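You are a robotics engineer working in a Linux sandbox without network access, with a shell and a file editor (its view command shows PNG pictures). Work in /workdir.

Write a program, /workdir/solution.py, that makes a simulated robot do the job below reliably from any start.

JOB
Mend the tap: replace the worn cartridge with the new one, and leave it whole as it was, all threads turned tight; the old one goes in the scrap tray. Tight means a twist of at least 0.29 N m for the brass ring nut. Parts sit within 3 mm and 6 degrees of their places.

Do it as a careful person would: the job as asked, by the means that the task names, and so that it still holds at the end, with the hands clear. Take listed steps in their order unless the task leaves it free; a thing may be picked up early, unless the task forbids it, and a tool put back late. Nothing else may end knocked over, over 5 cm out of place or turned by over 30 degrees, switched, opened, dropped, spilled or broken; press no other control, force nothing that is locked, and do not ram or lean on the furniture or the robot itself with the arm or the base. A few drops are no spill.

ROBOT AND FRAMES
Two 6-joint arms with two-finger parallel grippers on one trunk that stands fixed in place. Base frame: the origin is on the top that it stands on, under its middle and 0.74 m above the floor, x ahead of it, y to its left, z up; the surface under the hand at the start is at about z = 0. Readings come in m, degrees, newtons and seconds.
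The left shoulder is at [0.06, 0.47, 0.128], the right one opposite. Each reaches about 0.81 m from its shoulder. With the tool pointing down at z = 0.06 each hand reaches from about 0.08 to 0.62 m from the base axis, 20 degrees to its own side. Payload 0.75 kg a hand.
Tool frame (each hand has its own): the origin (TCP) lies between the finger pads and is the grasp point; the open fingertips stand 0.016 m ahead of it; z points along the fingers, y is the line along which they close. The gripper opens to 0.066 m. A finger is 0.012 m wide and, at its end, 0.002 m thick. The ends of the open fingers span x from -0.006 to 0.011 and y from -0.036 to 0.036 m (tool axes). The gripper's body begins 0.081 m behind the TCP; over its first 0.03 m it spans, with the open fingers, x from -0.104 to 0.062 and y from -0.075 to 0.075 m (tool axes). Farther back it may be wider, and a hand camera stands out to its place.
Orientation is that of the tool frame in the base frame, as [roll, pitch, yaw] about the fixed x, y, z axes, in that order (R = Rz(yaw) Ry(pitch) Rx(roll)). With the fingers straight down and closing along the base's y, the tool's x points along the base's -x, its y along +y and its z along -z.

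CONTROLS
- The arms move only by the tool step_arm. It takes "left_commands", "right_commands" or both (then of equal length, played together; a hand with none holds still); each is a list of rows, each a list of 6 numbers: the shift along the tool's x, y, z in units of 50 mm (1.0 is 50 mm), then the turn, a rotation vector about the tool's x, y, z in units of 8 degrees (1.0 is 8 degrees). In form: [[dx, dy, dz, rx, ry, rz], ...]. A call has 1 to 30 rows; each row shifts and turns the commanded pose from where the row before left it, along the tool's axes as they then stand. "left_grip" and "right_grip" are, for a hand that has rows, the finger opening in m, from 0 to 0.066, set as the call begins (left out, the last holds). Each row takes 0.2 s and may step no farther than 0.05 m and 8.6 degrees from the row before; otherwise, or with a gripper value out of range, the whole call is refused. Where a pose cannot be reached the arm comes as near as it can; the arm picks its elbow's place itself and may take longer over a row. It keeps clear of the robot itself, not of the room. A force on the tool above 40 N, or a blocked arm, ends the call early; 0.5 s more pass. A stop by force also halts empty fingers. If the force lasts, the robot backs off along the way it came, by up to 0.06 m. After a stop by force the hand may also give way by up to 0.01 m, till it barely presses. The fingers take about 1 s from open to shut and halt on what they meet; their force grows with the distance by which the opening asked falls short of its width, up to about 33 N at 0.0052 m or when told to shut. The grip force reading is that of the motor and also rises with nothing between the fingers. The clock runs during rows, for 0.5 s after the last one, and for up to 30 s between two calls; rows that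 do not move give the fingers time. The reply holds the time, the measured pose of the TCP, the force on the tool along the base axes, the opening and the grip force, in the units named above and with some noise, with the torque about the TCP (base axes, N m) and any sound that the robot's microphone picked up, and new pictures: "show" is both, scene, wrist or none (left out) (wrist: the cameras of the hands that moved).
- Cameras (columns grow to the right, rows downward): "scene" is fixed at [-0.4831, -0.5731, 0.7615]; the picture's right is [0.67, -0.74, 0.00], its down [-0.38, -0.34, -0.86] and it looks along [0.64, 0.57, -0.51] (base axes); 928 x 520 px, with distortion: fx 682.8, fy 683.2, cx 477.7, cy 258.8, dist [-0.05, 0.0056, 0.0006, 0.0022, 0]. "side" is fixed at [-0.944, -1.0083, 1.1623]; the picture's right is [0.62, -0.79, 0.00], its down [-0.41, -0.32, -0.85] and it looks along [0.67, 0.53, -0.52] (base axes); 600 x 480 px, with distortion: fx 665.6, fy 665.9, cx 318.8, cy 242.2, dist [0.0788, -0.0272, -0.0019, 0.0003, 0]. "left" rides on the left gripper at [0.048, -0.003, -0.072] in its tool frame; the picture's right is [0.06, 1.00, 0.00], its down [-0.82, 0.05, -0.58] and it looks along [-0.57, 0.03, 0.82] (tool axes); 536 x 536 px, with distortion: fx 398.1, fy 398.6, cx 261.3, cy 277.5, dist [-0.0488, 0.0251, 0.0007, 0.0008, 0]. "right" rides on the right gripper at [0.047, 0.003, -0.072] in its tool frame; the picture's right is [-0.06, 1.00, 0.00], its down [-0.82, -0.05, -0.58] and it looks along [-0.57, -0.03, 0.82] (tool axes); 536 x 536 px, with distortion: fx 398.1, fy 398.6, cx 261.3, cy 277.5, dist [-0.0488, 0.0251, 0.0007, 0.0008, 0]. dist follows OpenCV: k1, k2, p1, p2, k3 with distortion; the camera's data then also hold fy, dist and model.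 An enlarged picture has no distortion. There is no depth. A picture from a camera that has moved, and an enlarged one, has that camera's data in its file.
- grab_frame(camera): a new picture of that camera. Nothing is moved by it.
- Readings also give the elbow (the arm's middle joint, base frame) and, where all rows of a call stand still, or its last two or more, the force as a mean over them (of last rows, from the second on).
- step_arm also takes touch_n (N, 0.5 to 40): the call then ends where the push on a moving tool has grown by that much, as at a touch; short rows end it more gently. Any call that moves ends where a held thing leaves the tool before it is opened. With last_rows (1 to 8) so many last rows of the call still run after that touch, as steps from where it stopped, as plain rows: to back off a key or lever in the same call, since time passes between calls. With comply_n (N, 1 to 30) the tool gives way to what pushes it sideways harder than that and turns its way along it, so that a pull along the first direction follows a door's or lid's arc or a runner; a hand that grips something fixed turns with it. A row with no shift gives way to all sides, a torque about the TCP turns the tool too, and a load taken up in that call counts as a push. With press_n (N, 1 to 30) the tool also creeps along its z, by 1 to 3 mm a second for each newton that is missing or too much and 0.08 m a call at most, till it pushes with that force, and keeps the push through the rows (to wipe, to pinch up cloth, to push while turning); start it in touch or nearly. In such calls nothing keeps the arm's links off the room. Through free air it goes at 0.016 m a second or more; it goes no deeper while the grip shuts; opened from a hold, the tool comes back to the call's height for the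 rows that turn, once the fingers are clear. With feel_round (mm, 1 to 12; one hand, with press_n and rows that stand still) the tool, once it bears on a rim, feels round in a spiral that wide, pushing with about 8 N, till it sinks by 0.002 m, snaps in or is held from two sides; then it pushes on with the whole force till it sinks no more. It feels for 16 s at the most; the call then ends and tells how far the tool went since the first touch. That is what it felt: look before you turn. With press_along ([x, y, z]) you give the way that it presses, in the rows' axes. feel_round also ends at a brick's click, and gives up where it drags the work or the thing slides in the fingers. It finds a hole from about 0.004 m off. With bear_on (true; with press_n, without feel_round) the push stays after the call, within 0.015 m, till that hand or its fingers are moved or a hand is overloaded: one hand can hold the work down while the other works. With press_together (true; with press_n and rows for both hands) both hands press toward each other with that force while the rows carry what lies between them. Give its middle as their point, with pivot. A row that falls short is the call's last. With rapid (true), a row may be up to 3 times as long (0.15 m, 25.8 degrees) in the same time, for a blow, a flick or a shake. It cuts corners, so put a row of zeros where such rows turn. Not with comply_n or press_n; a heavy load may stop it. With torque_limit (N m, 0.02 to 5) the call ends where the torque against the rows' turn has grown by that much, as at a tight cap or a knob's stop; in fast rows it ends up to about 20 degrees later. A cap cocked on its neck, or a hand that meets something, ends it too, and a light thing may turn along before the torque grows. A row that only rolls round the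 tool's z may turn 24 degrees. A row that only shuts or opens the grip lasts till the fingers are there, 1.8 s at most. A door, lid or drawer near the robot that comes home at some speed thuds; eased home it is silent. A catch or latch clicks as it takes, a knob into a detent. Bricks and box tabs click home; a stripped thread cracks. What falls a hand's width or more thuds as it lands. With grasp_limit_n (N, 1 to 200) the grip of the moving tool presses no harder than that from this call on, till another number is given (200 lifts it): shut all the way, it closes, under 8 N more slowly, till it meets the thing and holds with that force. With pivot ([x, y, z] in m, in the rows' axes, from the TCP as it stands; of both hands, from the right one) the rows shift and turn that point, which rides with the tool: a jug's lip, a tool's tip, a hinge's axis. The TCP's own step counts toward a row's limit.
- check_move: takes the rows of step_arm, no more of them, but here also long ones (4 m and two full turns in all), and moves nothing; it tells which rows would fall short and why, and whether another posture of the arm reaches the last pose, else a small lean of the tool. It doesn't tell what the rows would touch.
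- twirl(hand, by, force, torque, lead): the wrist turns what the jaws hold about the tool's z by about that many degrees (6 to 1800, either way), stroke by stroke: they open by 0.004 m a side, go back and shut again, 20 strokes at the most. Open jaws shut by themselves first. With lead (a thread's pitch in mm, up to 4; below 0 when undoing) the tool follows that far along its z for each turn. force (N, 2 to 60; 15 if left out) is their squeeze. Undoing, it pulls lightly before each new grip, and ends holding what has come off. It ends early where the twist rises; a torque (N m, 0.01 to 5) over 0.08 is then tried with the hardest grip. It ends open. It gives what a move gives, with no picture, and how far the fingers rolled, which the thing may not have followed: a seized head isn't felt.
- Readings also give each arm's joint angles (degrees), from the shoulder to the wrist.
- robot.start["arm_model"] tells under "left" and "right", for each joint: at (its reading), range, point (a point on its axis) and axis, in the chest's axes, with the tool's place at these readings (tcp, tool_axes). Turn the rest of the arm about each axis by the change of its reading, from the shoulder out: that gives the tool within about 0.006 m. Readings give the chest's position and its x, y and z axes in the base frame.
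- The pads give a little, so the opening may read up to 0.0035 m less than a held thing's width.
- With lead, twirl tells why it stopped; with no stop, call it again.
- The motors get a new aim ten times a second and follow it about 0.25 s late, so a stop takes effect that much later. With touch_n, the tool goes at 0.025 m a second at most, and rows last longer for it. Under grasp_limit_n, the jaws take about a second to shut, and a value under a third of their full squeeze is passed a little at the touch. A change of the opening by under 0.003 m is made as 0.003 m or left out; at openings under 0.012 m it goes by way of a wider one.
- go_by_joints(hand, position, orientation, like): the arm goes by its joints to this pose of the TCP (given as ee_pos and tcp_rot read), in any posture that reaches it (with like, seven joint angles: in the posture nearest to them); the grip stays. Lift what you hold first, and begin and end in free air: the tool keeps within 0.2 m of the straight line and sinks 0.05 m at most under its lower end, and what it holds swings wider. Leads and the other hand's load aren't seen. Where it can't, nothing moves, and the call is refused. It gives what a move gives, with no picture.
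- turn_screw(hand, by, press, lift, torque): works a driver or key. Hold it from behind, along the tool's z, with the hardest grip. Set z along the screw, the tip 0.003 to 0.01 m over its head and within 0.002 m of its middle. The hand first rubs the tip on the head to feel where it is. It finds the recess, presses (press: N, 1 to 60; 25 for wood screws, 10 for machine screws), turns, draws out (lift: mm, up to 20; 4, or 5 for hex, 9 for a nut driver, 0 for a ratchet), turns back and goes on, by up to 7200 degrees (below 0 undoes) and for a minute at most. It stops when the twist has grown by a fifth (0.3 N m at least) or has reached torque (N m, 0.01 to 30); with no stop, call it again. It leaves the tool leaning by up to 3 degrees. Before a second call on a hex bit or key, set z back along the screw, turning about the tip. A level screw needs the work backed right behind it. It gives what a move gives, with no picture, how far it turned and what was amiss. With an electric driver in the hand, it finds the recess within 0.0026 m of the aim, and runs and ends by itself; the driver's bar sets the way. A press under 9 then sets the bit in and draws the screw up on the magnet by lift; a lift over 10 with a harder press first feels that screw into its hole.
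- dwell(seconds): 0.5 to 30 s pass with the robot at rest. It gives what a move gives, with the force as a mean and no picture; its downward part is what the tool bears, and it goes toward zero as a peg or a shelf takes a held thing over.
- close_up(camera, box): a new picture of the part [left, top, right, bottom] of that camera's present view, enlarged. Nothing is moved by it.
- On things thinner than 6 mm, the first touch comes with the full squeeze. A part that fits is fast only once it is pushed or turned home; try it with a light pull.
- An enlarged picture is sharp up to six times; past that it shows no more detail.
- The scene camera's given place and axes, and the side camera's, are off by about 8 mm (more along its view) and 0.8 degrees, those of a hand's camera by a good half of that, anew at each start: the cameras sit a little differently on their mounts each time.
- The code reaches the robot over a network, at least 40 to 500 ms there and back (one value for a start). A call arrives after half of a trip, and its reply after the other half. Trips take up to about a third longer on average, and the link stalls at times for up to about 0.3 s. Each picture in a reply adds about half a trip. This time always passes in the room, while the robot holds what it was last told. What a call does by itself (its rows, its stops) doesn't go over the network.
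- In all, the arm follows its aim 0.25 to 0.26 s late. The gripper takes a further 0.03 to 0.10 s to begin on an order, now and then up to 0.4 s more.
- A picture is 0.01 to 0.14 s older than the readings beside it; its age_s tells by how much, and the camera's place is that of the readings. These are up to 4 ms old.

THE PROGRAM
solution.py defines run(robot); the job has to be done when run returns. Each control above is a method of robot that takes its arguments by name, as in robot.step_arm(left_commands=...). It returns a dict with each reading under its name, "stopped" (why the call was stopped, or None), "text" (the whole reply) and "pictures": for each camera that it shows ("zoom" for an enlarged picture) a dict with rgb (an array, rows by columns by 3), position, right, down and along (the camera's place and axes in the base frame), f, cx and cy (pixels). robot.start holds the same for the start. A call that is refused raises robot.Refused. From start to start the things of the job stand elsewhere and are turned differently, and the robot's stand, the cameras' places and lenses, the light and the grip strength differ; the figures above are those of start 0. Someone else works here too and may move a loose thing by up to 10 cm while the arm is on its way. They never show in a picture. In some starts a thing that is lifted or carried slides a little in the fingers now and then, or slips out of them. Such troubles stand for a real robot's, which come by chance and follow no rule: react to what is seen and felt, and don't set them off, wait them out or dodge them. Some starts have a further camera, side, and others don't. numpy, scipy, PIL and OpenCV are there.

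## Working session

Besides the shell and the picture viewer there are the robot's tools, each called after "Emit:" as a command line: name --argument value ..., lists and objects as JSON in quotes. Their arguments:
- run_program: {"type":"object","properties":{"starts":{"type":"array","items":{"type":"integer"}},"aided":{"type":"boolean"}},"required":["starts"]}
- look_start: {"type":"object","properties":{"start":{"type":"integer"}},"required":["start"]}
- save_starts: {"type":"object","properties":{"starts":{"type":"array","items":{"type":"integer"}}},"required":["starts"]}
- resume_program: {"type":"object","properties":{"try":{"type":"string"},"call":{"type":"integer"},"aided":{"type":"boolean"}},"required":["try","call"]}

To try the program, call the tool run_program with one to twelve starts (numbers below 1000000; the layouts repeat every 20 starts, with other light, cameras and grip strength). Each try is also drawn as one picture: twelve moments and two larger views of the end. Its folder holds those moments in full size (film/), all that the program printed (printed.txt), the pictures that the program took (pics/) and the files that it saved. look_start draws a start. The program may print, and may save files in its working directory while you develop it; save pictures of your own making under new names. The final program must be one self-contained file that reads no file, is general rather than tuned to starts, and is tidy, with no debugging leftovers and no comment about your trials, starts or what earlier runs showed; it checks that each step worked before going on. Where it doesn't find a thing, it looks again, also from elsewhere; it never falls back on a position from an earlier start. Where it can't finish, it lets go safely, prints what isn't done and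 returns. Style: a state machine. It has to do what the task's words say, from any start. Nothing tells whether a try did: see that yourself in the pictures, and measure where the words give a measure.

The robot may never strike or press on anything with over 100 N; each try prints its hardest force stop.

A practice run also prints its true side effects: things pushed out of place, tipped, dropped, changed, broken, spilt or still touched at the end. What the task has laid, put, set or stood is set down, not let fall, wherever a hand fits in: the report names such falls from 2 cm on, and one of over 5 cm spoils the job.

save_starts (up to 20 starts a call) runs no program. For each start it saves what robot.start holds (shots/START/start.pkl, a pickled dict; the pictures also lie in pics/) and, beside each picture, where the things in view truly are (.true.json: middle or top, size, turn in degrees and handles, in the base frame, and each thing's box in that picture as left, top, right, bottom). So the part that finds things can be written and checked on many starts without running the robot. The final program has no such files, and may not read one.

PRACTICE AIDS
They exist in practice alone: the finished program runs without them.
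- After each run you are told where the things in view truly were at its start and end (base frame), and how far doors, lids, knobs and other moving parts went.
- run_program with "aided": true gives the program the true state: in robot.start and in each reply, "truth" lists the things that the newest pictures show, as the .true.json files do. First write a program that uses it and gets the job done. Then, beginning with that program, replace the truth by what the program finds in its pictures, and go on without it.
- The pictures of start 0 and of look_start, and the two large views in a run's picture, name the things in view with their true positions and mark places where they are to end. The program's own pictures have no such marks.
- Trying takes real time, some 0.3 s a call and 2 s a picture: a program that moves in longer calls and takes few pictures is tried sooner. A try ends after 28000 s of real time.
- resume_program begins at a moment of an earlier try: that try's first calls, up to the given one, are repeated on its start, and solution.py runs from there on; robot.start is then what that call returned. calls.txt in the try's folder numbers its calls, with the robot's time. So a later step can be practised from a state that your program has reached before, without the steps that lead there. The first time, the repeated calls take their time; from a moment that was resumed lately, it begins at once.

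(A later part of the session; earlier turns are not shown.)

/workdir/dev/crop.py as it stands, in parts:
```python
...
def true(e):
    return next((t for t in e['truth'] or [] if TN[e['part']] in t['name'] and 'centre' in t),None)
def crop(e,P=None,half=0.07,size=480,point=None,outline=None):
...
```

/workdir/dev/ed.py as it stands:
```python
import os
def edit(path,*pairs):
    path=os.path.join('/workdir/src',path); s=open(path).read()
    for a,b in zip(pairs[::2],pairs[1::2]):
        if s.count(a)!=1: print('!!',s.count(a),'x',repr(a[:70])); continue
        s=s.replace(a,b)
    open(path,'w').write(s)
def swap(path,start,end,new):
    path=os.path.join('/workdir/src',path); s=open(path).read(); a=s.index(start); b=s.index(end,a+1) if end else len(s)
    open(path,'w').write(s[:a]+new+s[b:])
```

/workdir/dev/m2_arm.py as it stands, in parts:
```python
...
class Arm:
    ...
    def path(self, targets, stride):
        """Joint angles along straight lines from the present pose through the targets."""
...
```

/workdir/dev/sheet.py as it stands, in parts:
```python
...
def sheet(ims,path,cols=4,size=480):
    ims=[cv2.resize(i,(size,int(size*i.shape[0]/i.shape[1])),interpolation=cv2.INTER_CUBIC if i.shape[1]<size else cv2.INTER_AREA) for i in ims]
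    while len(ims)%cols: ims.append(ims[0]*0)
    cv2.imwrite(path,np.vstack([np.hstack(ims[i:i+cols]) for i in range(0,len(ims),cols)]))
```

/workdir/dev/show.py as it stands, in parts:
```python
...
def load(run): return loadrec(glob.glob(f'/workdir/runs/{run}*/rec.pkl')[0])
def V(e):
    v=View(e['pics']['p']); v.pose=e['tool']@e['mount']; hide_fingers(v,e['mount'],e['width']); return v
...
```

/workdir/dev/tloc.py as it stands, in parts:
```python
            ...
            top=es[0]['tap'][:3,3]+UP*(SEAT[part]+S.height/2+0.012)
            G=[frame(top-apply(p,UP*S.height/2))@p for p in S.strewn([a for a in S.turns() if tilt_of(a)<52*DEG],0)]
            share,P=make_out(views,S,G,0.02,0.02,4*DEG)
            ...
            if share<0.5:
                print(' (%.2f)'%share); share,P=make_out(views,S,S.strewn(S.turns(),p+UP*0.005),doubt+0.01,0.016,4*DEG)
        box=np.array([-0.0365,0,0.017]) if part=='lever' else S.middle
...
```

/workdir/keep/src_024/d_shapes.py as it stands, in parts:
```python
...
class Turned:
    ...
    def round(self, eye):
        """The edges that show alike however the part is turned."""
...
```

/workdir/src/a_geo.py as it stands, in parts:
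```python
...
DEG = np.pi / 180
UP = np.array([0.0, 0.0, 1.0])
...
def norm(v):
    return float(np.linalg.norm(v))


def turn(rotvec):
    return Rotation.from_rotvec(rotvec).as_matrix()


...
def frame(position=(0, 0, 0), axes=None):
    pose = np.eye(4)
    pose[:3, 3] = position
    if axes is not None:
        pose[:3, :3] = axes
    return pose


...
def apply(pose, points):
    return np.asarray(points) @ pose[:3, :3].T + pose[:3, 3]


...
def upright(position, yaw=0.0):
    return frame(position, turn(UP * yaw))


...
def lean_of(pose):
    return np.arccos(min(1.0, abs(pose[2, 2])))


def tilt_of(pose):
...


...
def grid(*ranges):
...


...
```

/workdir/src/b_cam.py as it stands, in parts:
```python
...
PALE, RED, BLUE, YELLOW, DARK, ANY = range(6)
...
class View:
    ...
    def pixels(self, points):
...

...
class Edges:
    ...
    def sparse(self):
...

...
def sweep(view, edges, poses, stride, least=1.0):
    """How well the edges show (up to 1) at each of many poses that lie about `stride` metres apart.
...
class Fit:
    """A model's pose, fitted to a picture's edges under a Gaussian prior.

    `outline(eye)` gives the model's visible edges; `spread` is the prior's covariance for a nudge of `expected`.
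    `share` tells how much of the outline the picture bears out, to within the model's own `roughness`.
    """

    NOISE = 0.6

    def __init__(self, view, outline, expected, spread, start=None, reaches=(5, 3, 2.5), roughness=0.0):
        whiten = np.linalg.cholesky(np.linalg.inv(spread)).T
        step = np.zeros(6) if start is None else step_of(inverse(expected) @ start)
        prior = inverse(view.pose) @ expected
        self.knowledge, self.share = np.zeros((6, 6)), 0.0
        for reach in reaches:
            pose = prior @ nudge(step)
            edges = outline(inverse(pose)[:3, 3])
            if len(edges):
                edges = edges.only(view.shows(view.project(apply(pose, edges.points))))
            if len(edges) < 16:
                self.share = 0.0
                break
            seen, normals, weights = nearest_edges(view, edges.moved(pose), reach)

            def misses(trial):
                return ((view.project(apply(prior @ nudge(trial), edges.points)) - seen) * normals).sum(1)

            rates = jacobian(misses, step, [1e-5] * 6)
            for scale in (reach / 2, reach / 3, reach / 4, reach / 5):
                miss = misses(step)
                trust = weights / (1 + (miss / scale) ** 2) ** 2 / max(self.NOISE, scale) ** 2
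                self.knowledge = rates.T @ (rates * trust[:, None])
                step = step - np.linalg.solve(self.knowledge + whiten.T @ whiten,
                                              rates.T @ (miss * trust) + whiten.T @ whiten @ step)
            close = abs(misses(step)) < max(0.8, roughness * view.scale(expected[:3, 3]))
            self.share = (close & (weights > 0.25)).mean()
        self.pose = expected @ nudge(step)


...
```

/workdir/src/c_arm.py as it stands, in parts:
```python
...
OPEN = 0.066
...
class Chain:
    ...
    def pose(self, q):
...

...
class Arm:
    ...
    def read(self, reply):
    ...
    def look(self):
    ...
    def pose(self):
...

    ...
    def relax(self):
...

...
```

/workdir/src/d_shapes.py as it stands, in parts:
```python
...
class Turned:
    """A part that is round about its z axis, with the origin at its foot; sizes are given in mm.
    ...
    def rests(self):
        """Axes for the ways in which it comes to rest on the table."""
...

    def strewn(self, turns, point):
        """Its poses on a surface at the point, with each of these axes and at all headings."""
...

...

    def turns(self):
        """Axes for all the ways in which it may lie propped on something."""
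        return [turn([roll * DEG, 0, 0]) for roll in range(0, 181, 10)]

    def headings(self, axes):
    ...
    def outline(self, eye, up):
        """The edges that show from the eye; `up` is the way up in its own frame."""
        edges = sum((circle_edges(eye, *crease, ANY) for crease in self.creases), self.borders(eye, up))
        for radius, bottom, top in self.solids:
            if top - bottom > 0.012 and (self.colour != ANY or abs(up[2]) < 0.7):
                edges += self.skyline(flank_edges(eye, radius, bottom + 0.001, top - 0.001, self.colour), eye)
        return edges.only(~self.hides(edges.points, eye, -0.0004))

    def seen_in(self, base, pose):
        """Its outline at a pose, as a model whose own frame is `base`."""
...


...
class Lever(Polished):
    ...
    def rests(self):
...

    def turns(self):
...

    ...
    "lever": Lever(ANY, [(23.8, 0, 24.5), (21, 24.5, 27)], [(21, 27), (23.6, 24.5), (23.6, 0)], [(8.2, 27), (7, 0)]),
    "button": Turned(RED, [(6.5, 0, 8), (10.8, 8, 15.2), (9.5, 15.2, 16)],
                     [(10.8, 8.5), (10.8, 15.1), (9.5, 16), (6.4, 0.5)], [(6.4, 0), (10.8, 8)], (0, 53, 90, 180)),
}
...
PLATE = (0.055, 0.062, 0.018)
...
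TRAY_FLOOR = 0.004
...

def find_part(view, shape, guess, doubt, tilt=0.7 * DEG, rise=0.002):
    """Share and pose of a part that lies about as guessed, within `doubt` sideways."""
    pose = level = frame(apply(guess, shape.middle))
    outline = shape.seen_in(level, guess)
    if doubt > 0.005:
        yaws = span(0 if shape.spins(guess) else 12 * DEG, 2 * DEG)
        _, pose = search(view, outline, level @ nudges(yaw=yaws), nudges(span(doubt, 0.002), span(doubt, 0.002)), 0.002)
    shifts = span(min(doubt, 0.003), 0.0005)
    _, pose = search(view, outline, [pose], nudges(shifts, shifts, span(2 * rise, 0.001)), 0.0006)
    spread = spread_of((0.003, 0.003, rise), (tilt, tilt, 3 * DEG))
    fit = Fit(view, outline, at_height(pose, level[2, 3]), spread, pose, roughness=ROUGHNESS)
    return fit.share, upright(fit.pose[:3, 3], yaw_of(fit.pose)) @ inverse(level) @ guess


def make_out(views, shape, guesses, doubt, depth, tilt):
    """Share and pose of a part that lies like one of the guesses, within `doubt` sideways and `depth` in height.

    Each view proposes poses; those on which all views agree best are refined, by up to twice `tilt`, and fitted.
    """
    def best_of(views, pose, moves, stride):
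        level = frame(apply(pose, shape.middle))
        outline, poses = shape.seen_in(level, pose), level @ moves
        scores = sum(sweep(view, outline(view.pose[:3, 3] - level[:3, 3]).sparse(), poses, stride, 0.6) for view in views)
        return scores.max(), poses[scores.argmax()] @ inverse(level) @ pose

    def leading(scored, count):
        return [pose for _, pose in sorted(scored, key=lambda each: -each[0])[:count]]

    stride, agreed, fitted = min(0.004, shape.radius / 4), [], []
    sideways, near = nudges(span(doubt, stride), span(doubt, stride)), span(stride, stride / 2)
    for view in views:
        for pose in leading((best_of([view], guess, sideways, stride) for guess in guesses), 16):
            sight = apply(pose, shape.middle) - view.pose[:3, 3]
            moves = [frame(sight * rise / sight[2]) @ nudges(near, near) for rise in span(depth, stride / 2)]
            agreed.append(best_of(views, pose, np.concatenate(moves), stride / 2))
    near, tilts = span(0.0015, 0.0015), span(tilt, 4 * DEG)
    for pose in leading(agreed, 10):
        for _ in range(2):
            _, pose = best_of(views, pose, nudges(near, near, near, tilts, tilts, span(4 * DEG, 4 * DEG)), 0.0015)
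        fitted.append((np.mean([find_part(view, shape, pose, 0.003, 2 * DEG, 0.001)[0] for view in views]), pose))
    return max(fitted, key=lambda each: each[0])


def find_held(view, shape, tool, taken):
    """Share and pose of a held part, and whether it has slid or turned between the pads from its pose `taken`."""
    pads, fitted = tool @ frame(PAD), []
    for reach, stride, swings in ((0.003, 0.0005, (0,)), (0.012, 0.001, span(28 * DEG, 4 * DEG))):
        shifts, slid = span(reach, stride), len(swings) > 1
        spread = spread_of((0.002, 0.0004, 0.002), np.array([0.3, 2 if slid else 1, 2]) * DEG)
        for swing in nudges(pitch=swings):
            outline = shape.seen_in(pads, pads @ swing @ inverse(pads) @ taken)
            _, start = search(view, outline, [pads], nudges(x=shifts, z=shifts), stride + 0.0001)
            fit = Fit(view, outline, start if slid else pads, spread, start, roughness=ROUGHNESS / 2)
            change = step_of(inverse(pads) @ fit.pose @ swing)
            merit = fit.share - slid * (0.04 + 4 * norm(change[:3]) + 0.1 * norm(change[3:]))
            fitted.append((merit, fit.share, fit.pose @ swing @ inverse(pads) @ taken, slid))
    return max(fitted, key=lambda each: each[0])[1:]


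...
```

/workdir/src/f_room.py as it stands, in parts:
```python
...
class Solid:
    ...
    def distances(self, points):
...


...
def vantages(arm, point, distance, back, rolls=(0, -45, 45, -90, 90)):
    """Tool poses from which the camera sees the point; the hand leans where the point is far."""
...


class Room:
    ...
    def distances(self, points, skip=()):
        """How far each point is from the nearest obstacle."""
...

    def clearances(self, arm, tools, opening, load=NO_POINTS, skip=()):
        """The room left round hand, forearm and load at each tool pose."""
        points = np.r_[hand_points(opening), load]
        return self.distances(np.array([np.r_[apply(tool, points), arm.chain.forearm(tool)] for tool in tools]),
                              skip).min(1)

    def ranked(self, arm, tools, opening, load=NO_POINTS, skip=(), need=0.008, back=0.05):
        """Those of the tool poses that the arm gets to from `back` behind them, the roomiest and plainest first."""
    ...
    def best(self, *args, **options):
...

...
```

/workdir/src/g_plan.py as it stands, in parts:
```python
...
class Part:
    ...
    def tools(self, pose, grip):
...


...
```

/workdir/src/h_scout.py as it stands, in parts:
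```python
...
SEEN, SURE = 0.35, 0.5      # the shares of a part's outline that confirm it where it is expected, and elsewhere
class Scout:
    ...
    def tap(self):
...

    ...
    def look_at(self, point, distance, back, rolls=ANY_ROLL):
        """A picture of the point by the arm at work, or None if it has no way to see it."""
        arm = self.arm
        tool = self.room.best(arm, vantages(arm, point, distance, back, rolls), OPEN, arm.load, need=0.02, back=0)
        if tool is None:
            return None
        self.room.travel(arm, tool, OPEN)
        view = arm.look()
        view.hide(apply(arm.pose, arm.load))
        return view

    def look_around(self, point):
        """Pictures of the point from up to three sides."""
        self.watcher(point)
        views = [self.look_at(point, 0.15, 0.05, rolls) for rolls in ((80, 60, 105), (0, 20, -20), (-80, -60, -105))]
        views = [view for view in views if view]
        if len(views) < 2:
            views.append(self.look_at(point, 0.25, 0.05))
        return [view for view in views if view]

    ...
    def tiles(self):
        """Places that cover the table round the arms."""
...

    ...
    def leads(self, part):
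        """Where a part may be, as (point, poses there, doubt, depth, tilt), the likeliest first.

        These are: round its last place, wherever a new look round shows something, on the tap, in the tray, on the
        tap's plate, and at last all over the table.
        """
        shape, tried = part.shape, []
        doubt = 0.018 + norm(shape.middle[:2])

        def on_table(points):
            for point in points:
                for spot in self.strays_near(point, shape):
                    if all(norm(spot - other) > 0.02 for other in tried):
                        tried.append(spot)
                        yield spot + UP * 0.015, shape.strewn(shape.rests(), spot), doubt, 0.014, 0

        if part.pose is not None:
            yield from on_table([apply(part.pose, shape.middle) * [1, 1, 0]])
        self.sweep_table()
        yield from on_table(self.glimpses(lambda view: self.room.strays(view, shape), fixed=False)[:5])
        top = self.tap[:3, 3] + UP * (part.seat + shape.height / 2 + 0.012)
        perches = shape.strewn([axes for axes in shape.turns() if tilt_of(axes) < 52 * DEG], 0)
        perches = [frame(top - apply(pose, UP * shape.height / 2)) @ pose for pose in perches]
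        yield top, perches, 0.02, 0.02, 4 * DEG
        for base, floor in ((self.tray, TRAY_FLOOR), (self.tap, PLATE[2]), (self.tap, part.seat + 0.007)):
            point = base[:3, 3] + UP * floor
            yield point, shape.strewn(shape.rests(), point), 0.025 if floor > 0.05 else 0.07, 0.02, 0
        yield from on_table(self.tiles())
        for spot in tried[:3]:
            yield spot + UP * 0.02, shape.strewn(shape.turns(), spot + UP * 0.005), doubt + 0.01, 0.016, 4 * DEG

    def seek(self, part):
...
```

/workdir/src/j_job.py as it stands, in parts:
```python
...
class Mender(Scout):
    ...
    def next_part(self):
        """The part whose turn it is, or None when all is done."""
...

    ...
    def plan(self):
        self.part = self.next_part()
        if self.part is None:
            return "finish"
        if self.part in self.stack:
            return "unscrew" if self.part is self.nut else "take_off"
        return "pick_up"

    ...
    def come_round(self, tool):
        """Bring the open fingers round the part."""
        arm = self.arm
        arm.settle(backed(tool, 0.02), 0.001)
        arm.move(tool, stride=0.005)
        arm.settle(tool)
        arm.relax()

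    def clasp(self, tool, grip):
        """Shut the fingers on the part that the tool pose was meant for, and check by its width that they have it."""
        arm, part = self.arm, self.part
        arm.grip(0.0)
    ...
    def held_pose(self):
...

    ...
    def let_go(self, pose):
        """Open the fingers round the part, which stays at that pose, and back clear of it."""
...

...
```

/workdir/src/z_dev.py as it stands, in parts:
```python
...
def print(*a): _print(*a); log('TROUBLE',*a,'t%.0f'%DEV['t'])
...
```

```bash
cd /workdir/dev; PYTHONPATH=/workdir/dev python3 - <<'E'
from ed import *
edit('d_shapes.py',
"merit = fit.share - slid * (0.04 + 4 * norm(change[:3]) + 0.1 * norm(change[3:]))",
"merit = fit.share - slid * (0.135 + 4 * norm(change[:3]) + 0.1 * norm(change[3:]))",
'''    def turns(self):
        """Axes for all the ways in which it may lie propped on something."""
        return [turn([roll * DEG, 0, 0]) for roll in range(0, 181, 10)]
''','''    def perches(self):
        """Axes for the ways in which it may hang on the tap."""
        return [turn([roll * DEG, 0, 0]) for roll in range(0, 51, 10)]
''',
'''    def turns(self):
        return [turn([0, pitch * DEG, 0]) @ turn([roll * DEG, 0, 0])
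                for pitch in range(-24, 49, 12) for roll in range(0, 360, 20)]
''','''    def perches(self):
        return [turn([0, pitch * DEG, 0]) @ turn([roll * DEG, 0, 0])
                for pitch in range(-24, 37, 12) for roll in (-20, 0, 20)]
''')
edit('f_room.py',
'''    def clearances(self, arm, tools''','''    def sees(self, eye, point):
        """Whether nothing known stands between the eye and a point in the open."""
        room = self.distances(point)
        return room < 0 or self.distances(np.linspace(point, eye, 16)[1:]).min() > min(room, 0.012)

    def clearances(self, arm, tools''')
edit('h_scout.py',
'''        tool = self.room.best(arm, vantages(arm, point, distance, back, rolls), OPEN, arm.load, need=0.02, back=0)
        if tool is None:
            return None
''','''        tools = list(self.room.ranked(arm, vantages(arm, point, distance, back, rolls), OPEN, arm.load, need=0.02, back=0))
        if not tools:
            return None
        tool = next((tool for tool in tools if self.room.sees((tool @ arm.mount)[:3, 3], point)), tools[0])
''',
"for rolls in ((80, 60, 105), (0, 20, -20), (-80, -60, -105))]",
"for rolls in ((80, 55, 105, 135), (0, 25, -25), (-80, -55, -105, -135))]",
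'''        perches = shape.strewn([axes for axes in shape.turns() if tilt_of(axes) < 52 * DEG], 0)
        perches = [frame(top - apply(pose, UP * shape.height / 2)) @ pose for pose in perches]
        yield top, perches, 0.02, 0.02, 4 * DEG
        for base, floor in ((self.tray, TRAY_FLOOR), (self.tap, PLATE[2]), (self.tap, part.seat + 0.007)):
            point = base[:3, 3] + UP * floor
            yield point, shape.strewn(shape.rests(), point), 0.025 if floor > 0.05 else 0.07, 0.02, 0
        yield from on_table(self.tiles())
        for spot in tried[:3]:
            yield spot + UP * 0.02, shape.strewn(shape.turns(), spot + UP * 0.005), doubt + 0.01, 0.016, 4 * DEG
''','''        perches = [frame(top - apply(pose, UP * shape.height / 2)) @ pose for pose in shape.strewn(shape.perches(), 0)]
        yield top, perches, 0.02, 0.02, 4 * DEG
        shelves = [(self.tray[:3, 3] + UP * TRAY_FLOOR, 0.05), (self.tap[:3, 3] + UP * (part.seat + 0.007), 0.025)]
        shelves += [(corner, 0.035) for corner in apply(self.tap, grid((-0.04, 0.04), (-0.04, 0.04), PLATE[2:]))]
        for point, reach in shelves:
            yield point + UP * 0.01, shape.strewn(shape.rests(), point), reach, 0.02, 0
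        for spot in tried[:3]:
            yield spot + UP * 0.02, shape.strewn(shape.rests(), spot + UP * 0.008), doubt, 0.02, 12 * DEG
        yield from on_table(self.tiles())
''',
'''        These are: round its last place, wherever a new look round shows something, on the tap, in the tray, on the
        tap's plate, and at last all over the table.''','''        These are: round its last place, wherever a new look round shows something, on the tap, in the tray, on the
        tap's plate, propped aslant at the places tried, and at last all over the table.''')
edit('j_job.py',
'''        self.part = self.next_part()
        if self.part is None:''','''        self.part, self.failed = self.next_part(), None
        if self.part is None:''',
'''        arm.relax()
        self.let_go(frame(self.held_pose()[:3, 3], pose[:3, :3]))
        if tilt_of(pose) > DEG or find_part(arm.look(), part.shape, part.pose, 0.004)[0] < SEEN:
            return "find"''','''        arm.relax()
        doubtful = self.failed or tilt_of(pose) > DEG or lean_of(tool) > 9 * DEG
        self.let_go(frame(self.held_pose()[:3, 3], pose[:3, :3]))
        if doubtful or find_part(arm.look(), part.shape, part.pose, 0.004)[0] < SEEN:
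            return "find"''')
edit('../dev/tloc.py','S.strewn([a for a in S.turns() if tilt_of(a)<52*DEG],0)','S.strewn(S.perches(),0)',
"S.strewn(S.turns(),p+UP*0.005),doubt+0.01,0.016,4*DEG)","S.strewn(S.rests(),p+UP*0.008),doubt,0.02,12*DEG)")
E
cd /workdir/dev; time python3 tloc.py all 024_start20 024_start21 024_start22 024_start28 024_start30 024_start31 024_start34
```

```text
024_start20 button share 0.81 err [ 6.7 -8.4  0. ] tilt 53 true 53 3s
024_start20 lever share 0.68 err [-2.7 -7.3 -3. ] tilt 176 true 176 6s
024_start20 dome share 0.82 err [ 2.7 -8.3 -1. ] tilt 24 true 23 3s
024_start21 button share 0.81 err [-3.  -2.5 -2. ] tilt 8 true 0 3s
024_start22 button share 0.63 err [-2.6 -3.8 -2.3] tilt 53 true 90 2s
024_start22 lever share 0.68 err [-3.6 -2.6 -2.5] tilt 0 true 0 6s
024_start22 dome share 0.90 err [-3.8 -1.1  0.5] tilt 31 true 31 3s
 (0.16)
024_start28 button share 0.23 err [-6.8  3.1 31.8] tilt 92 true 0 8s
 (0.46)
024_start28 lever share 0.61 err [-26.9  23.9 -11.7] tilt 102 true 141 14s
024_start28 dome share 0.88 err [ 2.1 -1.8  0.5] tilt 35 true 32 2s
024_start30 lever share 0.76 err [ 2.6 -0.7 -2.5] tilt 176 true 176 5s
024_start31 button share 0.79 err [-7.7 -2.9 -4.4] tilt 53 true 180 2s
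024_start31 lever share 0.63 err [-5.9 -2.  -2.5] tilt 90 true 90 6s
024_start31 dome share 0.83 err [-10.2  -4.4  -1.2] tilt 90 true 90 1s
024_start31 white ring share 0.85 err [-9.4 -3.9 -0.5] tilt 0 true 180 1s
024_start31 ring nut share 0.78 err [-7.2 -2.  -1.5] tilt 48 true 49 3s
 (0.36)
024_start34 button share 0.40 err [ 3.9 -2.2 -8.2] tilt 33 true 53 7s
024_start34 lever share 0.78 err [-0.5 -0.5 -3. ] tilt 176 true 176 6s
024_start34 dome share 0.77 err [6.7 0.4 0.8] tilt 90 true 90 1s
real	1m27.354s
user	1m27.374s
sys	0m0.216s
```

```bash
cd /workdir/dev; python3 tloc.py button 024_start20 024_start22 024_start31 024_start34 024_start28 024_start21
```

```text
024_start20 button share 0.81 err [ 6.7 -8.4  0. ] tilt 53 true 53 2s
024_start22 button share 0.62 err [-2.1 -3.6 -2.3] tilt 53 true 90 2s
024_start31 button share 0.82 err [-7.1 -2.7 -4.4] tilt 53 true 180 2s
 (0.38)
024_start34 button share 0.37 err [ 3.6 -2.4 -8.3] tilt 30 true 53 7s
 (0.16)
024_start28 button share 0.23 err [-6.8  3.1 31.8] tilt 92 true 0 8s
024_start21 button share 0.81 err [-3.  -2.5 -2. ] tilt 8 true 0 3s
```

View /tmp/a.png

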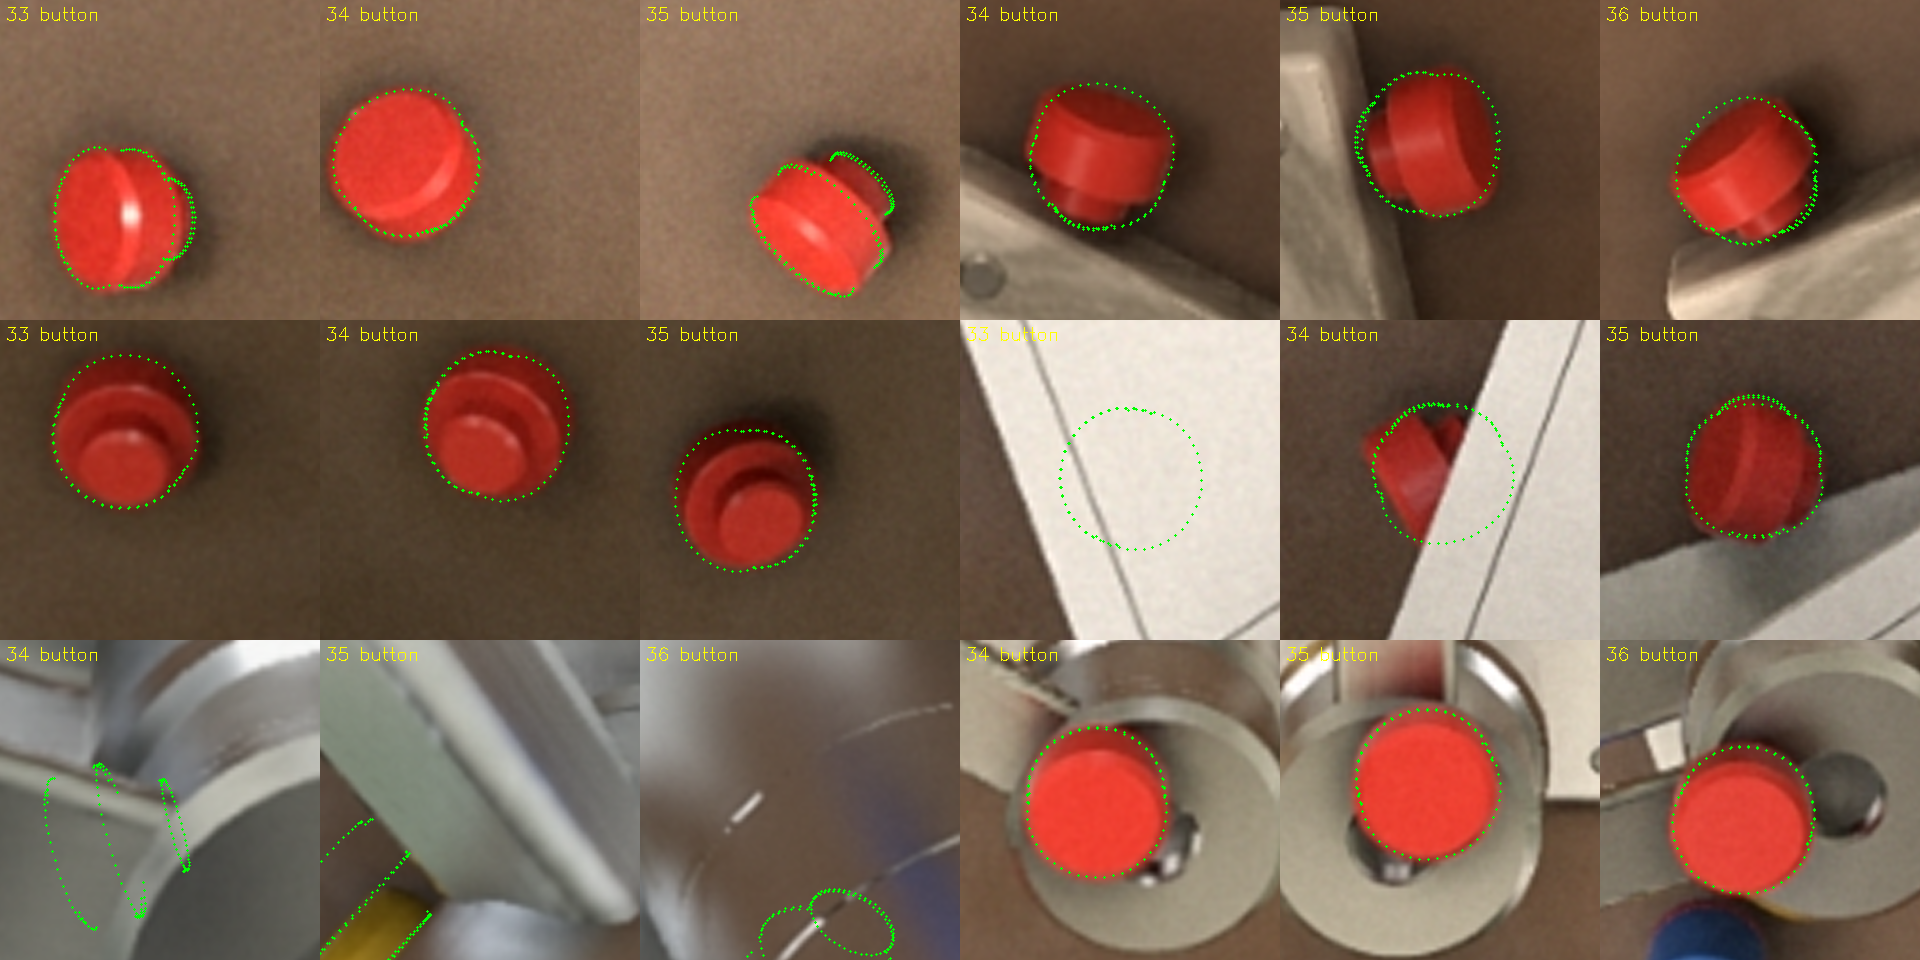

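```bash
cd /workdir/dev; PYTHONPATH=/workdir/dev python3 - <<'E'
from ed import *
edit('b_cam.py',
'''    `share` tells how much of the outline the picture bears out, to within the model's own `roughness`.
''','''    `share` tells how much of the outline the picture bears out, to within the model's own `roughness`; `support`
    is the length borne out less half the length that is not, in pixels.
''',
"self.knowledge, self.share = np.zeros((6, 6)), 0.0","self.knowledge, self.share, self.support = np.zeros((6, 6)), 0.0, 0.0",
'''            self.share = (close & (weights > 0.25)).mean()
''','''            borne = close & (weights > 0.25)
            self.share = borne.mean()
            self.support = 5 * (len(np.unique(seen[borne] // 5, axis=0)) - len(np.unique(seen[~borne] // 5, axis=0)) / 2)
''')
edit('d_shapes.py',
'''def find_part(view, shape, guess, doubt, tilt=0.7 * DEG, rise=0.002):
    """Share and pose of a part that lies about as guessed, within `doubt` sideways."""''',
'''def find_part(view, shape, guess, doubt, tilt=0.7 * DEG, rise=0.002):
    """Fit and pose of a part that lies about as guessed, within `doubt` sideways."""''',
"    return fit.share, upright(fit.pose[:3, 3]","    return fit, upright(fit.pose[:3, 3]",
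'''    def leading(scored, count):
        return [pose for _, pose in sorted(scored, key=lambda each: -each[0])[:count]]
''','''    def leading(scored, count):
        """The best poses, so many of each tilt."""
        tilts = {}
        for _, pose in sorted(scored, key=lambda each: -each[0]):
            tilts.setdefault(round(tilt_of(pose) / (25 * DEG)), []).append(pose)
        return [pose for poses in tilts.values() for pose in poses[:count]]
''',
"for guess in guesses), 16):","for guess in guesses), 6):",
"leading(agreed, 10)","leading(agreed, 4)",
'''        fitted.append((np.mean([find_part(view, shape, pose, 0.003, 2 * DEG, 0.001)[0] for view in views]), pose))
    return max(fitted, key=lambda each: each[0])
''','''        fits = [find_part(view, shape, pose, 0.003, 2 * DEG, 0.001)[0] for view in views]
        fitted.append((sum(fit.support for fit in fits), np.mean([fit.share for fit in fits]), pose))
    print(sorted([(round(a),round(b,2),round(tilt_of(p)/DEG)) for a,b,p in fitted])[::-1][:9])
    return max(fitted, key=lambda each: each[0])[1:]
''')
E
python3 tloc.py all 024_start20 024_start22 024_start31 024_start34 024_start28 024_start21 024_start30 | sed 's/np.float64//g'
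```

```text
[(230, (0.73), 0), (228, (0.72), 0), (200, (0.7), 53), (195, (0.7), 53), (192, (0.7), 53), (192, (0.69), 0), (190, (0.68), 53), (98, (0.49), 180), (98, (0.48), 180)]
024_start20 button share 0.73 err [  5.7 -10.2  -4.3] tilt 0 true 53 3s
[(848, (0.68), 176), (780, (0.65), 176), (708, (0.62), 176), (330, (0.48), 176), (-8, (0.35), 90), (-35, (0.31), 0), (-98, (0.3), 0), (-112, (0.32), 90), (-192, (0.3), 90)]
024_start20 lever share 0.68 err [-2.7 -7.3 -3. ] tilt 176 true 176 7s
[(1072, (0.82), 24), (1065, (0.82), 24), (1060, (0.81), 24), (1045, (0.82), 23), (1022, (0.8), 19), (1020, (0.8), 17), (468, (0.56), 31), (420, (0.53), 17), (392, (0.53), 32)]
024_start20 dome share 0.82 err [ 2.7 -8.3 -1. ] tilt 24 true 23 3s
[(162, (0.63), 90), (160, (0.63), 90), (160, (0.62), 53), (160, (0.55), 0), (155, (0.6), 53), (150, (0.61), 53), (142, (0.55), 0), (135, (0.63), 90), (132, (0.61), 90)]
024_start22 button share 0.63 err [-2.9 -1.6  1.1] tilt 90 true 90 3s
[(980, (0.68), 0), (950, (0.66), 0), (915, (0.65), 0), (430, (0.54), 176), (415, (0.52), 176), (358, (0.51), 176), (328, (0.5), 0), (60, (0.41), 176), (-110, (0.35), 90)]
024_start22 lever share 0.68 err [-3.6 -2.6 -2.5] tilt 0 true 0 6s
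[(1338, (0.9), 30), (1335, (0.9), 31), (1332, (0.9), 30), (1320, (0.9), 32), (1318, (0.89), 33), (1305, (0.89), 33), (1305, (0.89), 31), (1272, (0.89), 31), (380, (0.49), 21)]
024_start22 dome share 0.90 err [-3.1 -2.2  0. ] tilt 30 true 31 3s
[(408, (0.74), 180), (408, (0.74), 180), (385, (0.7), 180), (358, (0.89), 0), (328, (0.88), 0), (315, (0.8), 53), (310, (0.74), 53), (298, (0.77), 53), (280, (0.77), 53)]
024_start31 button share 0.74 err [-9.4 -0.2 -0.8] tilt 180 true 180 3s
[(642, (0.62), 90), (602, (0.62), 90), (600, (0.61), 90), (-25, (0.3), 176), (-78, (0.3), 176), (-95, (0.28), 176), (-100, (0.29), 176), (-182, (0.25), 0), (-188, (0.25), 0)]
024_start31 lever share 0.62 err [-7.  -2.5 -3. ] tilt 90 true 90 6s
[(710, (0.83), 90), (705, (0.83), 90), (705, (0.83), 90), (308, (0.57), 90), (-210, (0.19), 180), (-222, (0.18), 180), (-228, (0.17), 180), (-242, (0.22), 0), (-342, (0.21), 0)]
024_start31 dome share 0.83 err [-10.4  -3.8  -1.2] tilt 90 true 90 1s
[(835, (0.87), 0), (835, (0.87), 0), (702, (0.81), 0), (-78, (0.29), 90), (-78, (0.27), 90), (-100, (0.26), 90), (-110, (0.24), 90)]
024_start31 white ring share 0.87 err [-9.7 -3.7 -1. ] tilt 0 true 180 1s
[(875, (0.78), 48), (868, (0.77), 49), (815, (0.75), 49), (810, (0.75), 45), (670, (0.67), 40), (662, (0.67), 40), (632, (0.65), 39), (602, (0.64), 40), (-92, (0.3), 18)]
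024_start31 ring nut share 0.78 err [-7.2 -2.  -1.5] tilt 48 true 49 4s
[(8, (0.36), 53), (-30, (0.24), 90), (-30, (0.24), 90), (-35, (0.31), 0), (-45, (0.28), 180), (-48, (0.27), 180), (-50, (0.24), 90), (-52, (0.29), 53), (-65, (0.25), 53)]
 (0.36)
[(-15, (0.33), 33), (-18, (0.34), 35), (-20, (0.36), 57), (-22, (0.34), 49), (-35, (0.26), 89), (-48, (0.28), 8), (-50, (0.26), 156), (-62, (0.25), 164), (-62, (0.24), 102)]
024_start34 button share 0.33 err [ 3.8 -3.1 -8.2] tilt 33 true 53 8s
[(1078, (0.78), 176), (1042, (0.77), 176), (1042, (0.77), 176), (358, (0.53), 176), (68, (0.37), 90), (65, (0.37), 90), (-58, (0.3), 0), (-60, (0.3), 0), (-65, (0.3), 0)]
024_start34 lever share 0.78 err [-0.6  0.  -3. ] tilt 176 true 176 6s
[(602, (0.78), 90), (602, (0.78), 90), (600, (0.78), 90), (600, (0.78), 90), (-115, (0.25), 180), (-122, (0.23), 180), (-152, (0.22), 180), (-345, (0.19), 0), (-362, (0.19), 0)]
024_start34 dome share 0.78 err [ 5.   1.3 -0.7] tilt 90 true 90 1s
[(-135, (0.13), 53), (-158, (0.13), 53), (-160, (0.14), 53), (-172, (0.12), 90), (-182, (0.14), 180), (-188, (0.12), 53), (-192, (0.12), 180), (-198, (0.1), 90), (-200, (0.09), 0)]
 (0.13)
[(-110, (0.22), 78), (-118, (0.16), 63), (-125, (0.2), 37), (-145, (0.19), 98), (-145, (0.17), 149), (-145, (0.13), 70), (-150, (0.19), 172), (-170, (0.18), 40), (-170, (0.12), 17)]
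024_start28 button share 0.22 err [-9.9 17.7 20.6] tilt 78 true 0 9s
[(285, (0.47), 90), (120, (0.43), 90), (78, (0.42), 90), (30, (0.32), 0), (-28, (0.36), 90), (-40, (0.31), 0), (-45, (0.31), 0), (-102, (0.26), 0), (-108, (0.34), 176)]
 (0.47)
[(130, (0.53), 100), (125, (0.56), 102), (120, (0.54), 101), (102, (0.51), 100), (20, (0.31), 8), (-112, (0.27), 9), (-120, (0.34), 165), (-120, (0.34), 162), (-125, (0.32), 169)]
024_start28 lever share 0.53 err [-32.9  30.9 -27.6] tilt 100 true 141 16s
[(888, (0.82), 31), (880, (0.86), 33), (865, (0.87), 33), (858, (0.82), 31), (848, (0.87), 34), (842, (0.86), 34), (805, (0.87), 34), (782, (0.88), 35), (-42, (0.33), 18)]
024_start28 dome share 0.82 err [ 1.7 -3.2  0.5] tilt 31 true 32 3s
[(278, (0.81), 8), (255, (0.72), 45), (235, (0.69), 42), (202, (0.63), 26), (200, (0.68), 14), (198, (0.69), 40), (198, (0.69), 14), (180, (0.67), 20), (178, (0.67), 40)]
024_start21 button share 0.81 err [-3.  -2.5 -2. ] tilt 8 true 0 3s
[(1000, (0.75), 176), (978, (0.74), 176), (972, (0.74), 176), (422, (0.53), 176), (-62, (0.3), 0), (-90, (0.28), 90), (-125, (0.31), 90), (-165, (0.28), 0), (-175, (0.28), 0)]
024_start30 lever share 0.75 err [ 3.7 -1.5 -2.5] tilt 176 true 176 6s
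```

```bash
cd /workdir/dev; cat > /tmp/c7.py <<'E'
import sys,itertools
sys.path.insert(0,'/workdir/dev')
from crop import *
src=open('/workdir/src/d_shapes.py').read(); a=src.index('def make_out'); b=src.index('def find_held')
exec(src[a:b].replace('    print(','    (').replace('[0])[1:]','[0])'))
C=[]
for run,t in (('024_start20',53),('024_start22',90),('024_start31',180)):
    es=[e for e in load(run) if e['state']=='dropped' and e['part']=='button'][:3]
    C.append((es,[V(e) for e in es],np.array(true(es[0])['centre']),t))
def mk(rs,h,R,t,rc): return Turned(RED,[(rs,0,h),(R,h,t),(rc,t,16)],[(R,h+.4),(R,t-.1),(rc,16),(rs-.1,.5)],[(rs-.3,0),(R-.3,h)],(0,53,90,180))
ims=[]
for par in ((6.5,8,10.8,15.2,9.5),(6.5,7,10.8,15.2,9.5),(6.5,6,10.8,15.2,9.5),(6,6,10.8,15.2,9.5),(6.5,6,11,15,9.5),(7,6,11,15,9.5),(6.5,5.5,10.8,15,9.5)):
    S=mk(*par); r=[]
    for es,vs,c,t in C:
        s,sh,P=make_out(vs,S,S.strewn([turn([t*DEG,0,0])],c*[1,1,0]),0.015,0.01,0); r.append('%d %.2f'%(s,sh))
        if par==(6.5,6,10.8,15.2,9.5): ims+=[crop(e,frame(),half=0.018,size=400,point=apply(P,S.middle),outline=S.seen_in(frame(),P)) for e in es]
    print(par,r)
sheet(ims,'/tmp/a.png',cols=3,size=400)
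E
python3 /tmp/c7.py
```

```text
(6.5, 8, 10.8, 15.2, 9.5) ['185 0.70', '132 0.67', '375 0.68']
(6.5, 7, 10.8, 15.2, 9.5) ['220 0.74', '297 0.76', '435 0.75']
(6.5, 6, 10.8, 15.2, 9.5) ['207 0.71', '332 0.91', '507 0.78']
(6, 6, 10.8, 15.2, 9.5) ['212 0.72', '315 0.88', '352 0.67']
(6.5, 6, 11, 15, 9.5) ['220 0.71', '350 0.92', '410 0.74']
(7, 6, 11, 15, 9.5) ['242 0.71', '325 0.86', '565 0.87']
(6.5, 5.5, 10.8, 15, 9.5) ['202 0.67', '325 0.92', '472 0.73']
```

View /tmp/a.png

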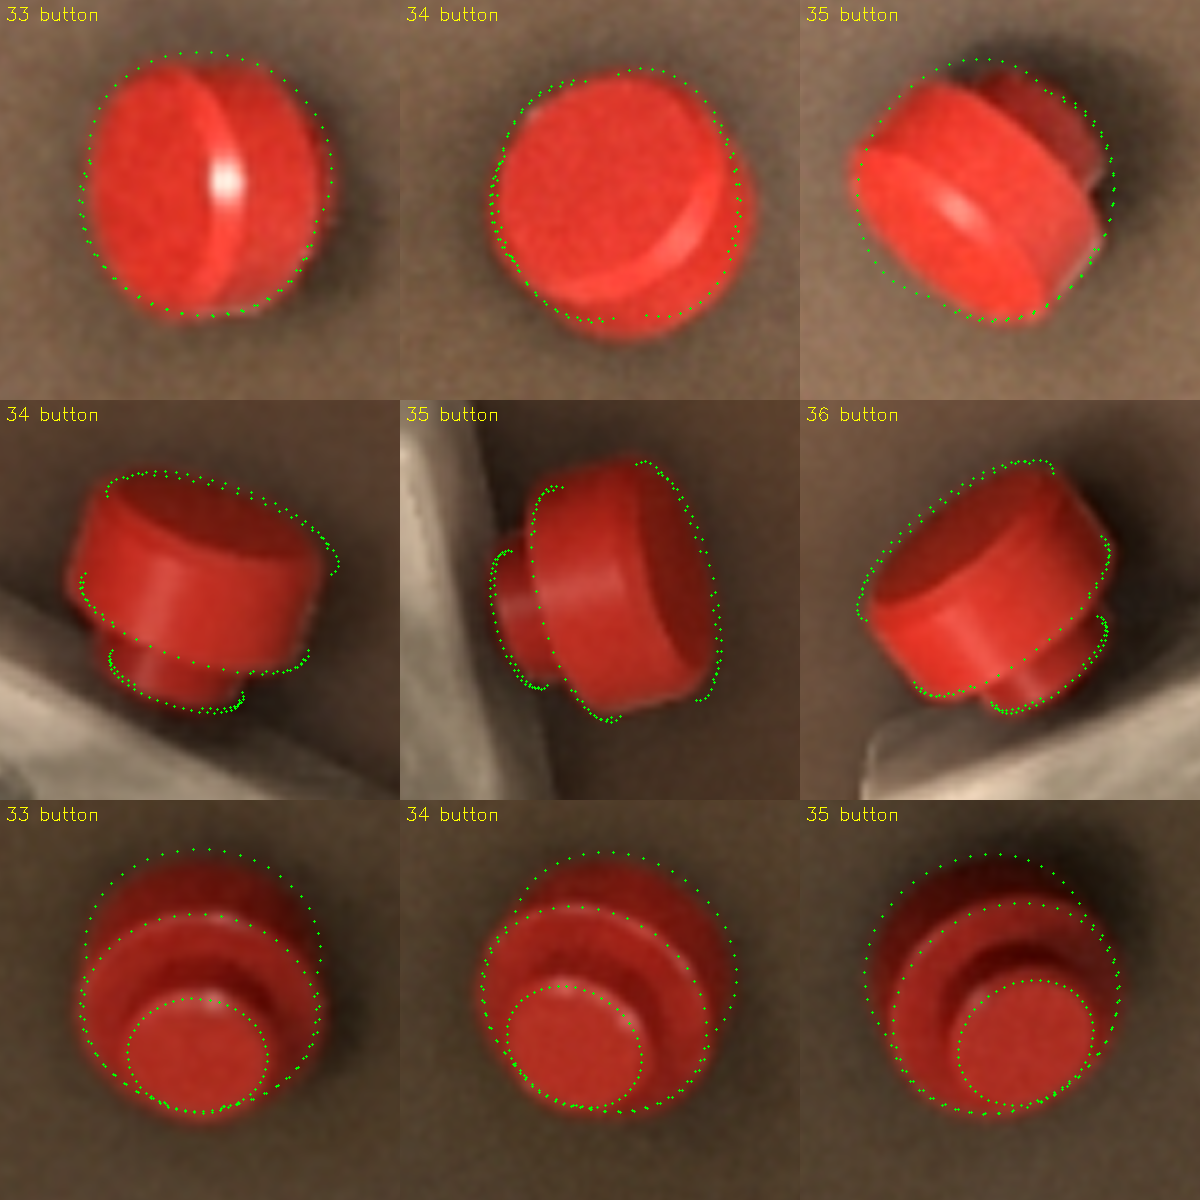

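```bash
cd /workdir/dev; PYTHONPATH=/workdir/dev python3 - <<'E'
from ed import *
edit('d_shapes.py',
'''[(6.5, 0, 8), (10.8, 8, 15.2), (9.5, 15.2, 16)],
                     [(10.8, 8.5), (10.8, 15.1), (9.5, 16), (6.4, 0.5)], [(6.4, 0), (10.8, 8)], (0, 53, 90, 180)),''',
'''[(6.9, 0, 6), (10.9, 6, 15.1), (9.5, 15.1, 16)],
                     [(10.9, 6.4), (10.8, 15), (9.5, 16), (6.8, 0.5)], [(6.7, 0), (10.7, 6)], (0, 53, 90, 180)),''',
"if top - bottom > 0.012 and","if top - bottom > 0.009 and",
'''        scores = sum(sweep(view, outline(view.pose[:3, 3] - level[:3, 3]).sparse(), poses, stride, 0.6) for view in views)
''','''        outlines = [outline(view.pose[:3, 3] - level[:3, 3]).sparse() for view in views]
        scores = sum(sweep(view, edges, poses, stride, 0.6) * len(edges) ** 0.5 for view, edges in zip(views, outlines))
''')
E
python3 tloc.py all 024_start20 024_start22 024_start31 024_start34 024_start28 024_start21 024_start30 | sed 's/np.float64//g' | cut -c1-130
```

```text
[(405, (0.96), 53), (382, (0.95), 53), (282, (0.73), 53), (245, (0.69), 0), (215, (0.67), 0), (200, (0.68), 0), (188, (0.61), 90),
024_start20 button share 0.96 err [ 6.8 -9.  -0.9] tilt 53 true 53 3s
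[(848, (0.68), 176), (780, (0.65), 176), (708, (0.62), 176), (330, (0.48), 176), (-8, (0.35), 90), (-35, (0.31), 0), (-98, (0.3), 
024_start20 lever share 0.68 err [-2.7 -7.3 -3. ] tilt 176 true 176 7s
[(1072, (0.82), 24), (1065, (0.82), 24), (1060, (0.81), 24), (1045, (0.82), 23), (1022, (0.8), 19), (1020, (0.8), 17), (420, (0.53
024_start20 dome share 0.82 err [ 2.7 -8.3 -1. ] tilt 24 true 23 3s
[(368, (0.89), 90), (368, (0.89), 90), (368, (0.89), 90), (350, (0.88), 90), (148, (0.47), 180), (125, (0.46), 180), (120, (0.5), 
024_start22 button share 0.89 err [-2.7 -2.  -1.6] tilt 90 true 90 3s
[(980, (0.68), 0), (950, (0.66), 0), (915, (0.65), 0), (430, (0.54), 176), (415, (0.52), 176), (358, (0.51), 176), (328, (0.5), 0)
024_start22 lever share 0.68 err [-3.6 -2.6 -2.5] tilt 0 true 0 7s
[(1338, (0.9), 30), (1335, (0.9), 32), (1335, (0.9), 31), (1332, (0.9), 30), (1318, (0.89), 33), (1305, (0.89), 31), (1272, (0.89)
024_start22 dome share 0.90 err [-3.1 -2.2  0. ] tilt 30 true 31 3s
[(595, (0.9), 180), (588, (0.89), 180), (558, (0.89), 180), (395, (0.91), 0), (388, (0.91), 0), (385, (0.91), 0), (282, (0.71), 53
024_start31 button share 0.90 err [-8.6 -0.9 -2.2] tilt 180 true 180 3s
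[(602, (0.62), 90), (600, (0.61), 90), (-25, (0.3), 176), (-78, (0.3), 176), (-95, (0.28), 176), (-100, (0.29), 176), (-182, (0.25
024_start31 lever share 0.62 err [-6.3 -3.1 -4.5] tilt 90 true 90 7s
[(705, (0.83), 90), (705, (0.83), 90), (698, (0.83), 90), (232, (0.53), 90), (-210, (0.19), 180), (-222, (0.18), 180), (-228, (0.1
024_start31 dome share 0.83 err [-11.2  -4.6  -1.2] tilt 90 true 90 1s
[(835, (0.87), 0), (835, (0.87), 0), (702, (0.81), 0), (-90, (0.26), 90), (-98, (0.26), 90), (-100, (0.26), 90), (-110, (0.24), 90
024_start31 white ring share 0.87 err [-9.2 -4.2 -1.5] tilt 0 true 180 1s
[(875, (0.78), 48), (868, (0.77), 49), (815, (0.75), 49), (810, (0.75), 45), (670, (0.67), 40), (662, (0.67), 40), (632, (0.65), 3
024_start31 ring nut share 0.78 err [-7.2 -2.  -1.5] tilt 48 true 49 4s
[(120, (0.46), 53), (90, (0.47), 53), (-10, (0.31), 53), (-60, (0.28), 0), (-65, (0.28), 90), (-65, (0.21), 90), (-65, (0.21), 90)
 (0.46)
[(112, (0.47), 56), (108, (0.45), 55), (-25, (0.3), 51), (-38, (0.27), 49), (-60, (0.25), 105), (-75, (0.3), 1), (-78, (0.25), 149
024_start34 button share 0.47 err [ 0.3 -1.6 -1. ] tilt 56 true 53 11s
[(1078, (0.78), 176), (1042, (0.77), 176), (1042, (0.77), 176), (358, (0.53), 176), (68, (0.37), 90), (68, (0.37), 90), (65, (0.37
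024_start34 lever share 0.78 err [-0.6  0.  -3. ] tilt 176 true 176 6s
[(602, (0.78), 90), (602, (0.78), 90), (600, (0.78), 90), (600, (0.78), 90), (-115, (0.25), 180), (-122, (0.23), 180), (-152, (0.2
024_start34 dome share 0.78 err [ 5.   1.3 -0.7] tilt 90 true 90 1s
[(-155, (0.1), 53), (-158, (0.1), 53), (-162, (0.16), 180), (-175, (0.13), 53), (-180, (0.13), 53), (-202, (0.11), 180), (-205, (0
 (0.10)
[(-102, (0.23), 71), (-118, (0.21), 76), (-118, (0.18), 79), (-128, (0.17), 74), (-140, (0.13), 31), (-168, (0.2), 153), (-170, (0
024_start28 button share 0.23 err [ 34.9 -39.9  -2.8] tilt 71 true 0 10s
[(285, (0.47), 90), (120, (0.43), 90), (78, (0.42), 90), (30, (0.32), 0), (-28, (0.36), 90), (-40, (0.31), 0), (-45, (0.31), 0), (
 (0.47)
[(130, (0.53), 100), (125, (0.56), 102), (120, (0.54), 101), (102, (0.51), 100), (20, (0.31), 8), (-112, (0.27), 9), (-120, (0.34)
024_start28 lever share 0.53 err [-32.9  30.9 -27.6] tilt 100 true 141 15s
[(880, (0.86), 33), (865, (0.87), 33), (842, (0.86), 34), (805, (0.87), 34), (82, (0.39), 50), (65, (0.4), 50), (45, (0.32), 53), 
024_start28 dome share 0.86 err [ 1.8 -2.5  0.5] tilt 33 true 32 3s
[(328, (0.8), 14), (265, (0.68), 18), (232, (0.66), 17), (208, (0.65), 21), (208, (0.63), 22), (202, (0.63), 22), (198, (0.63), 21
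024_start21 button share 0.80 err [-3.6 -2.2 -0.7] tilt 14 true 0 4s
[(1000, (0.75), 176), (978, (0.74), 176), (972, (0.74), 176), (422, (0.53), 176), (-62, (0.3), 0), (-90, (0.28), 90), (-125, (0.31
024_start30 lever share 0.75 err [ 3.7 -1.5 -2.5] tilt 176 true 176 6s
```

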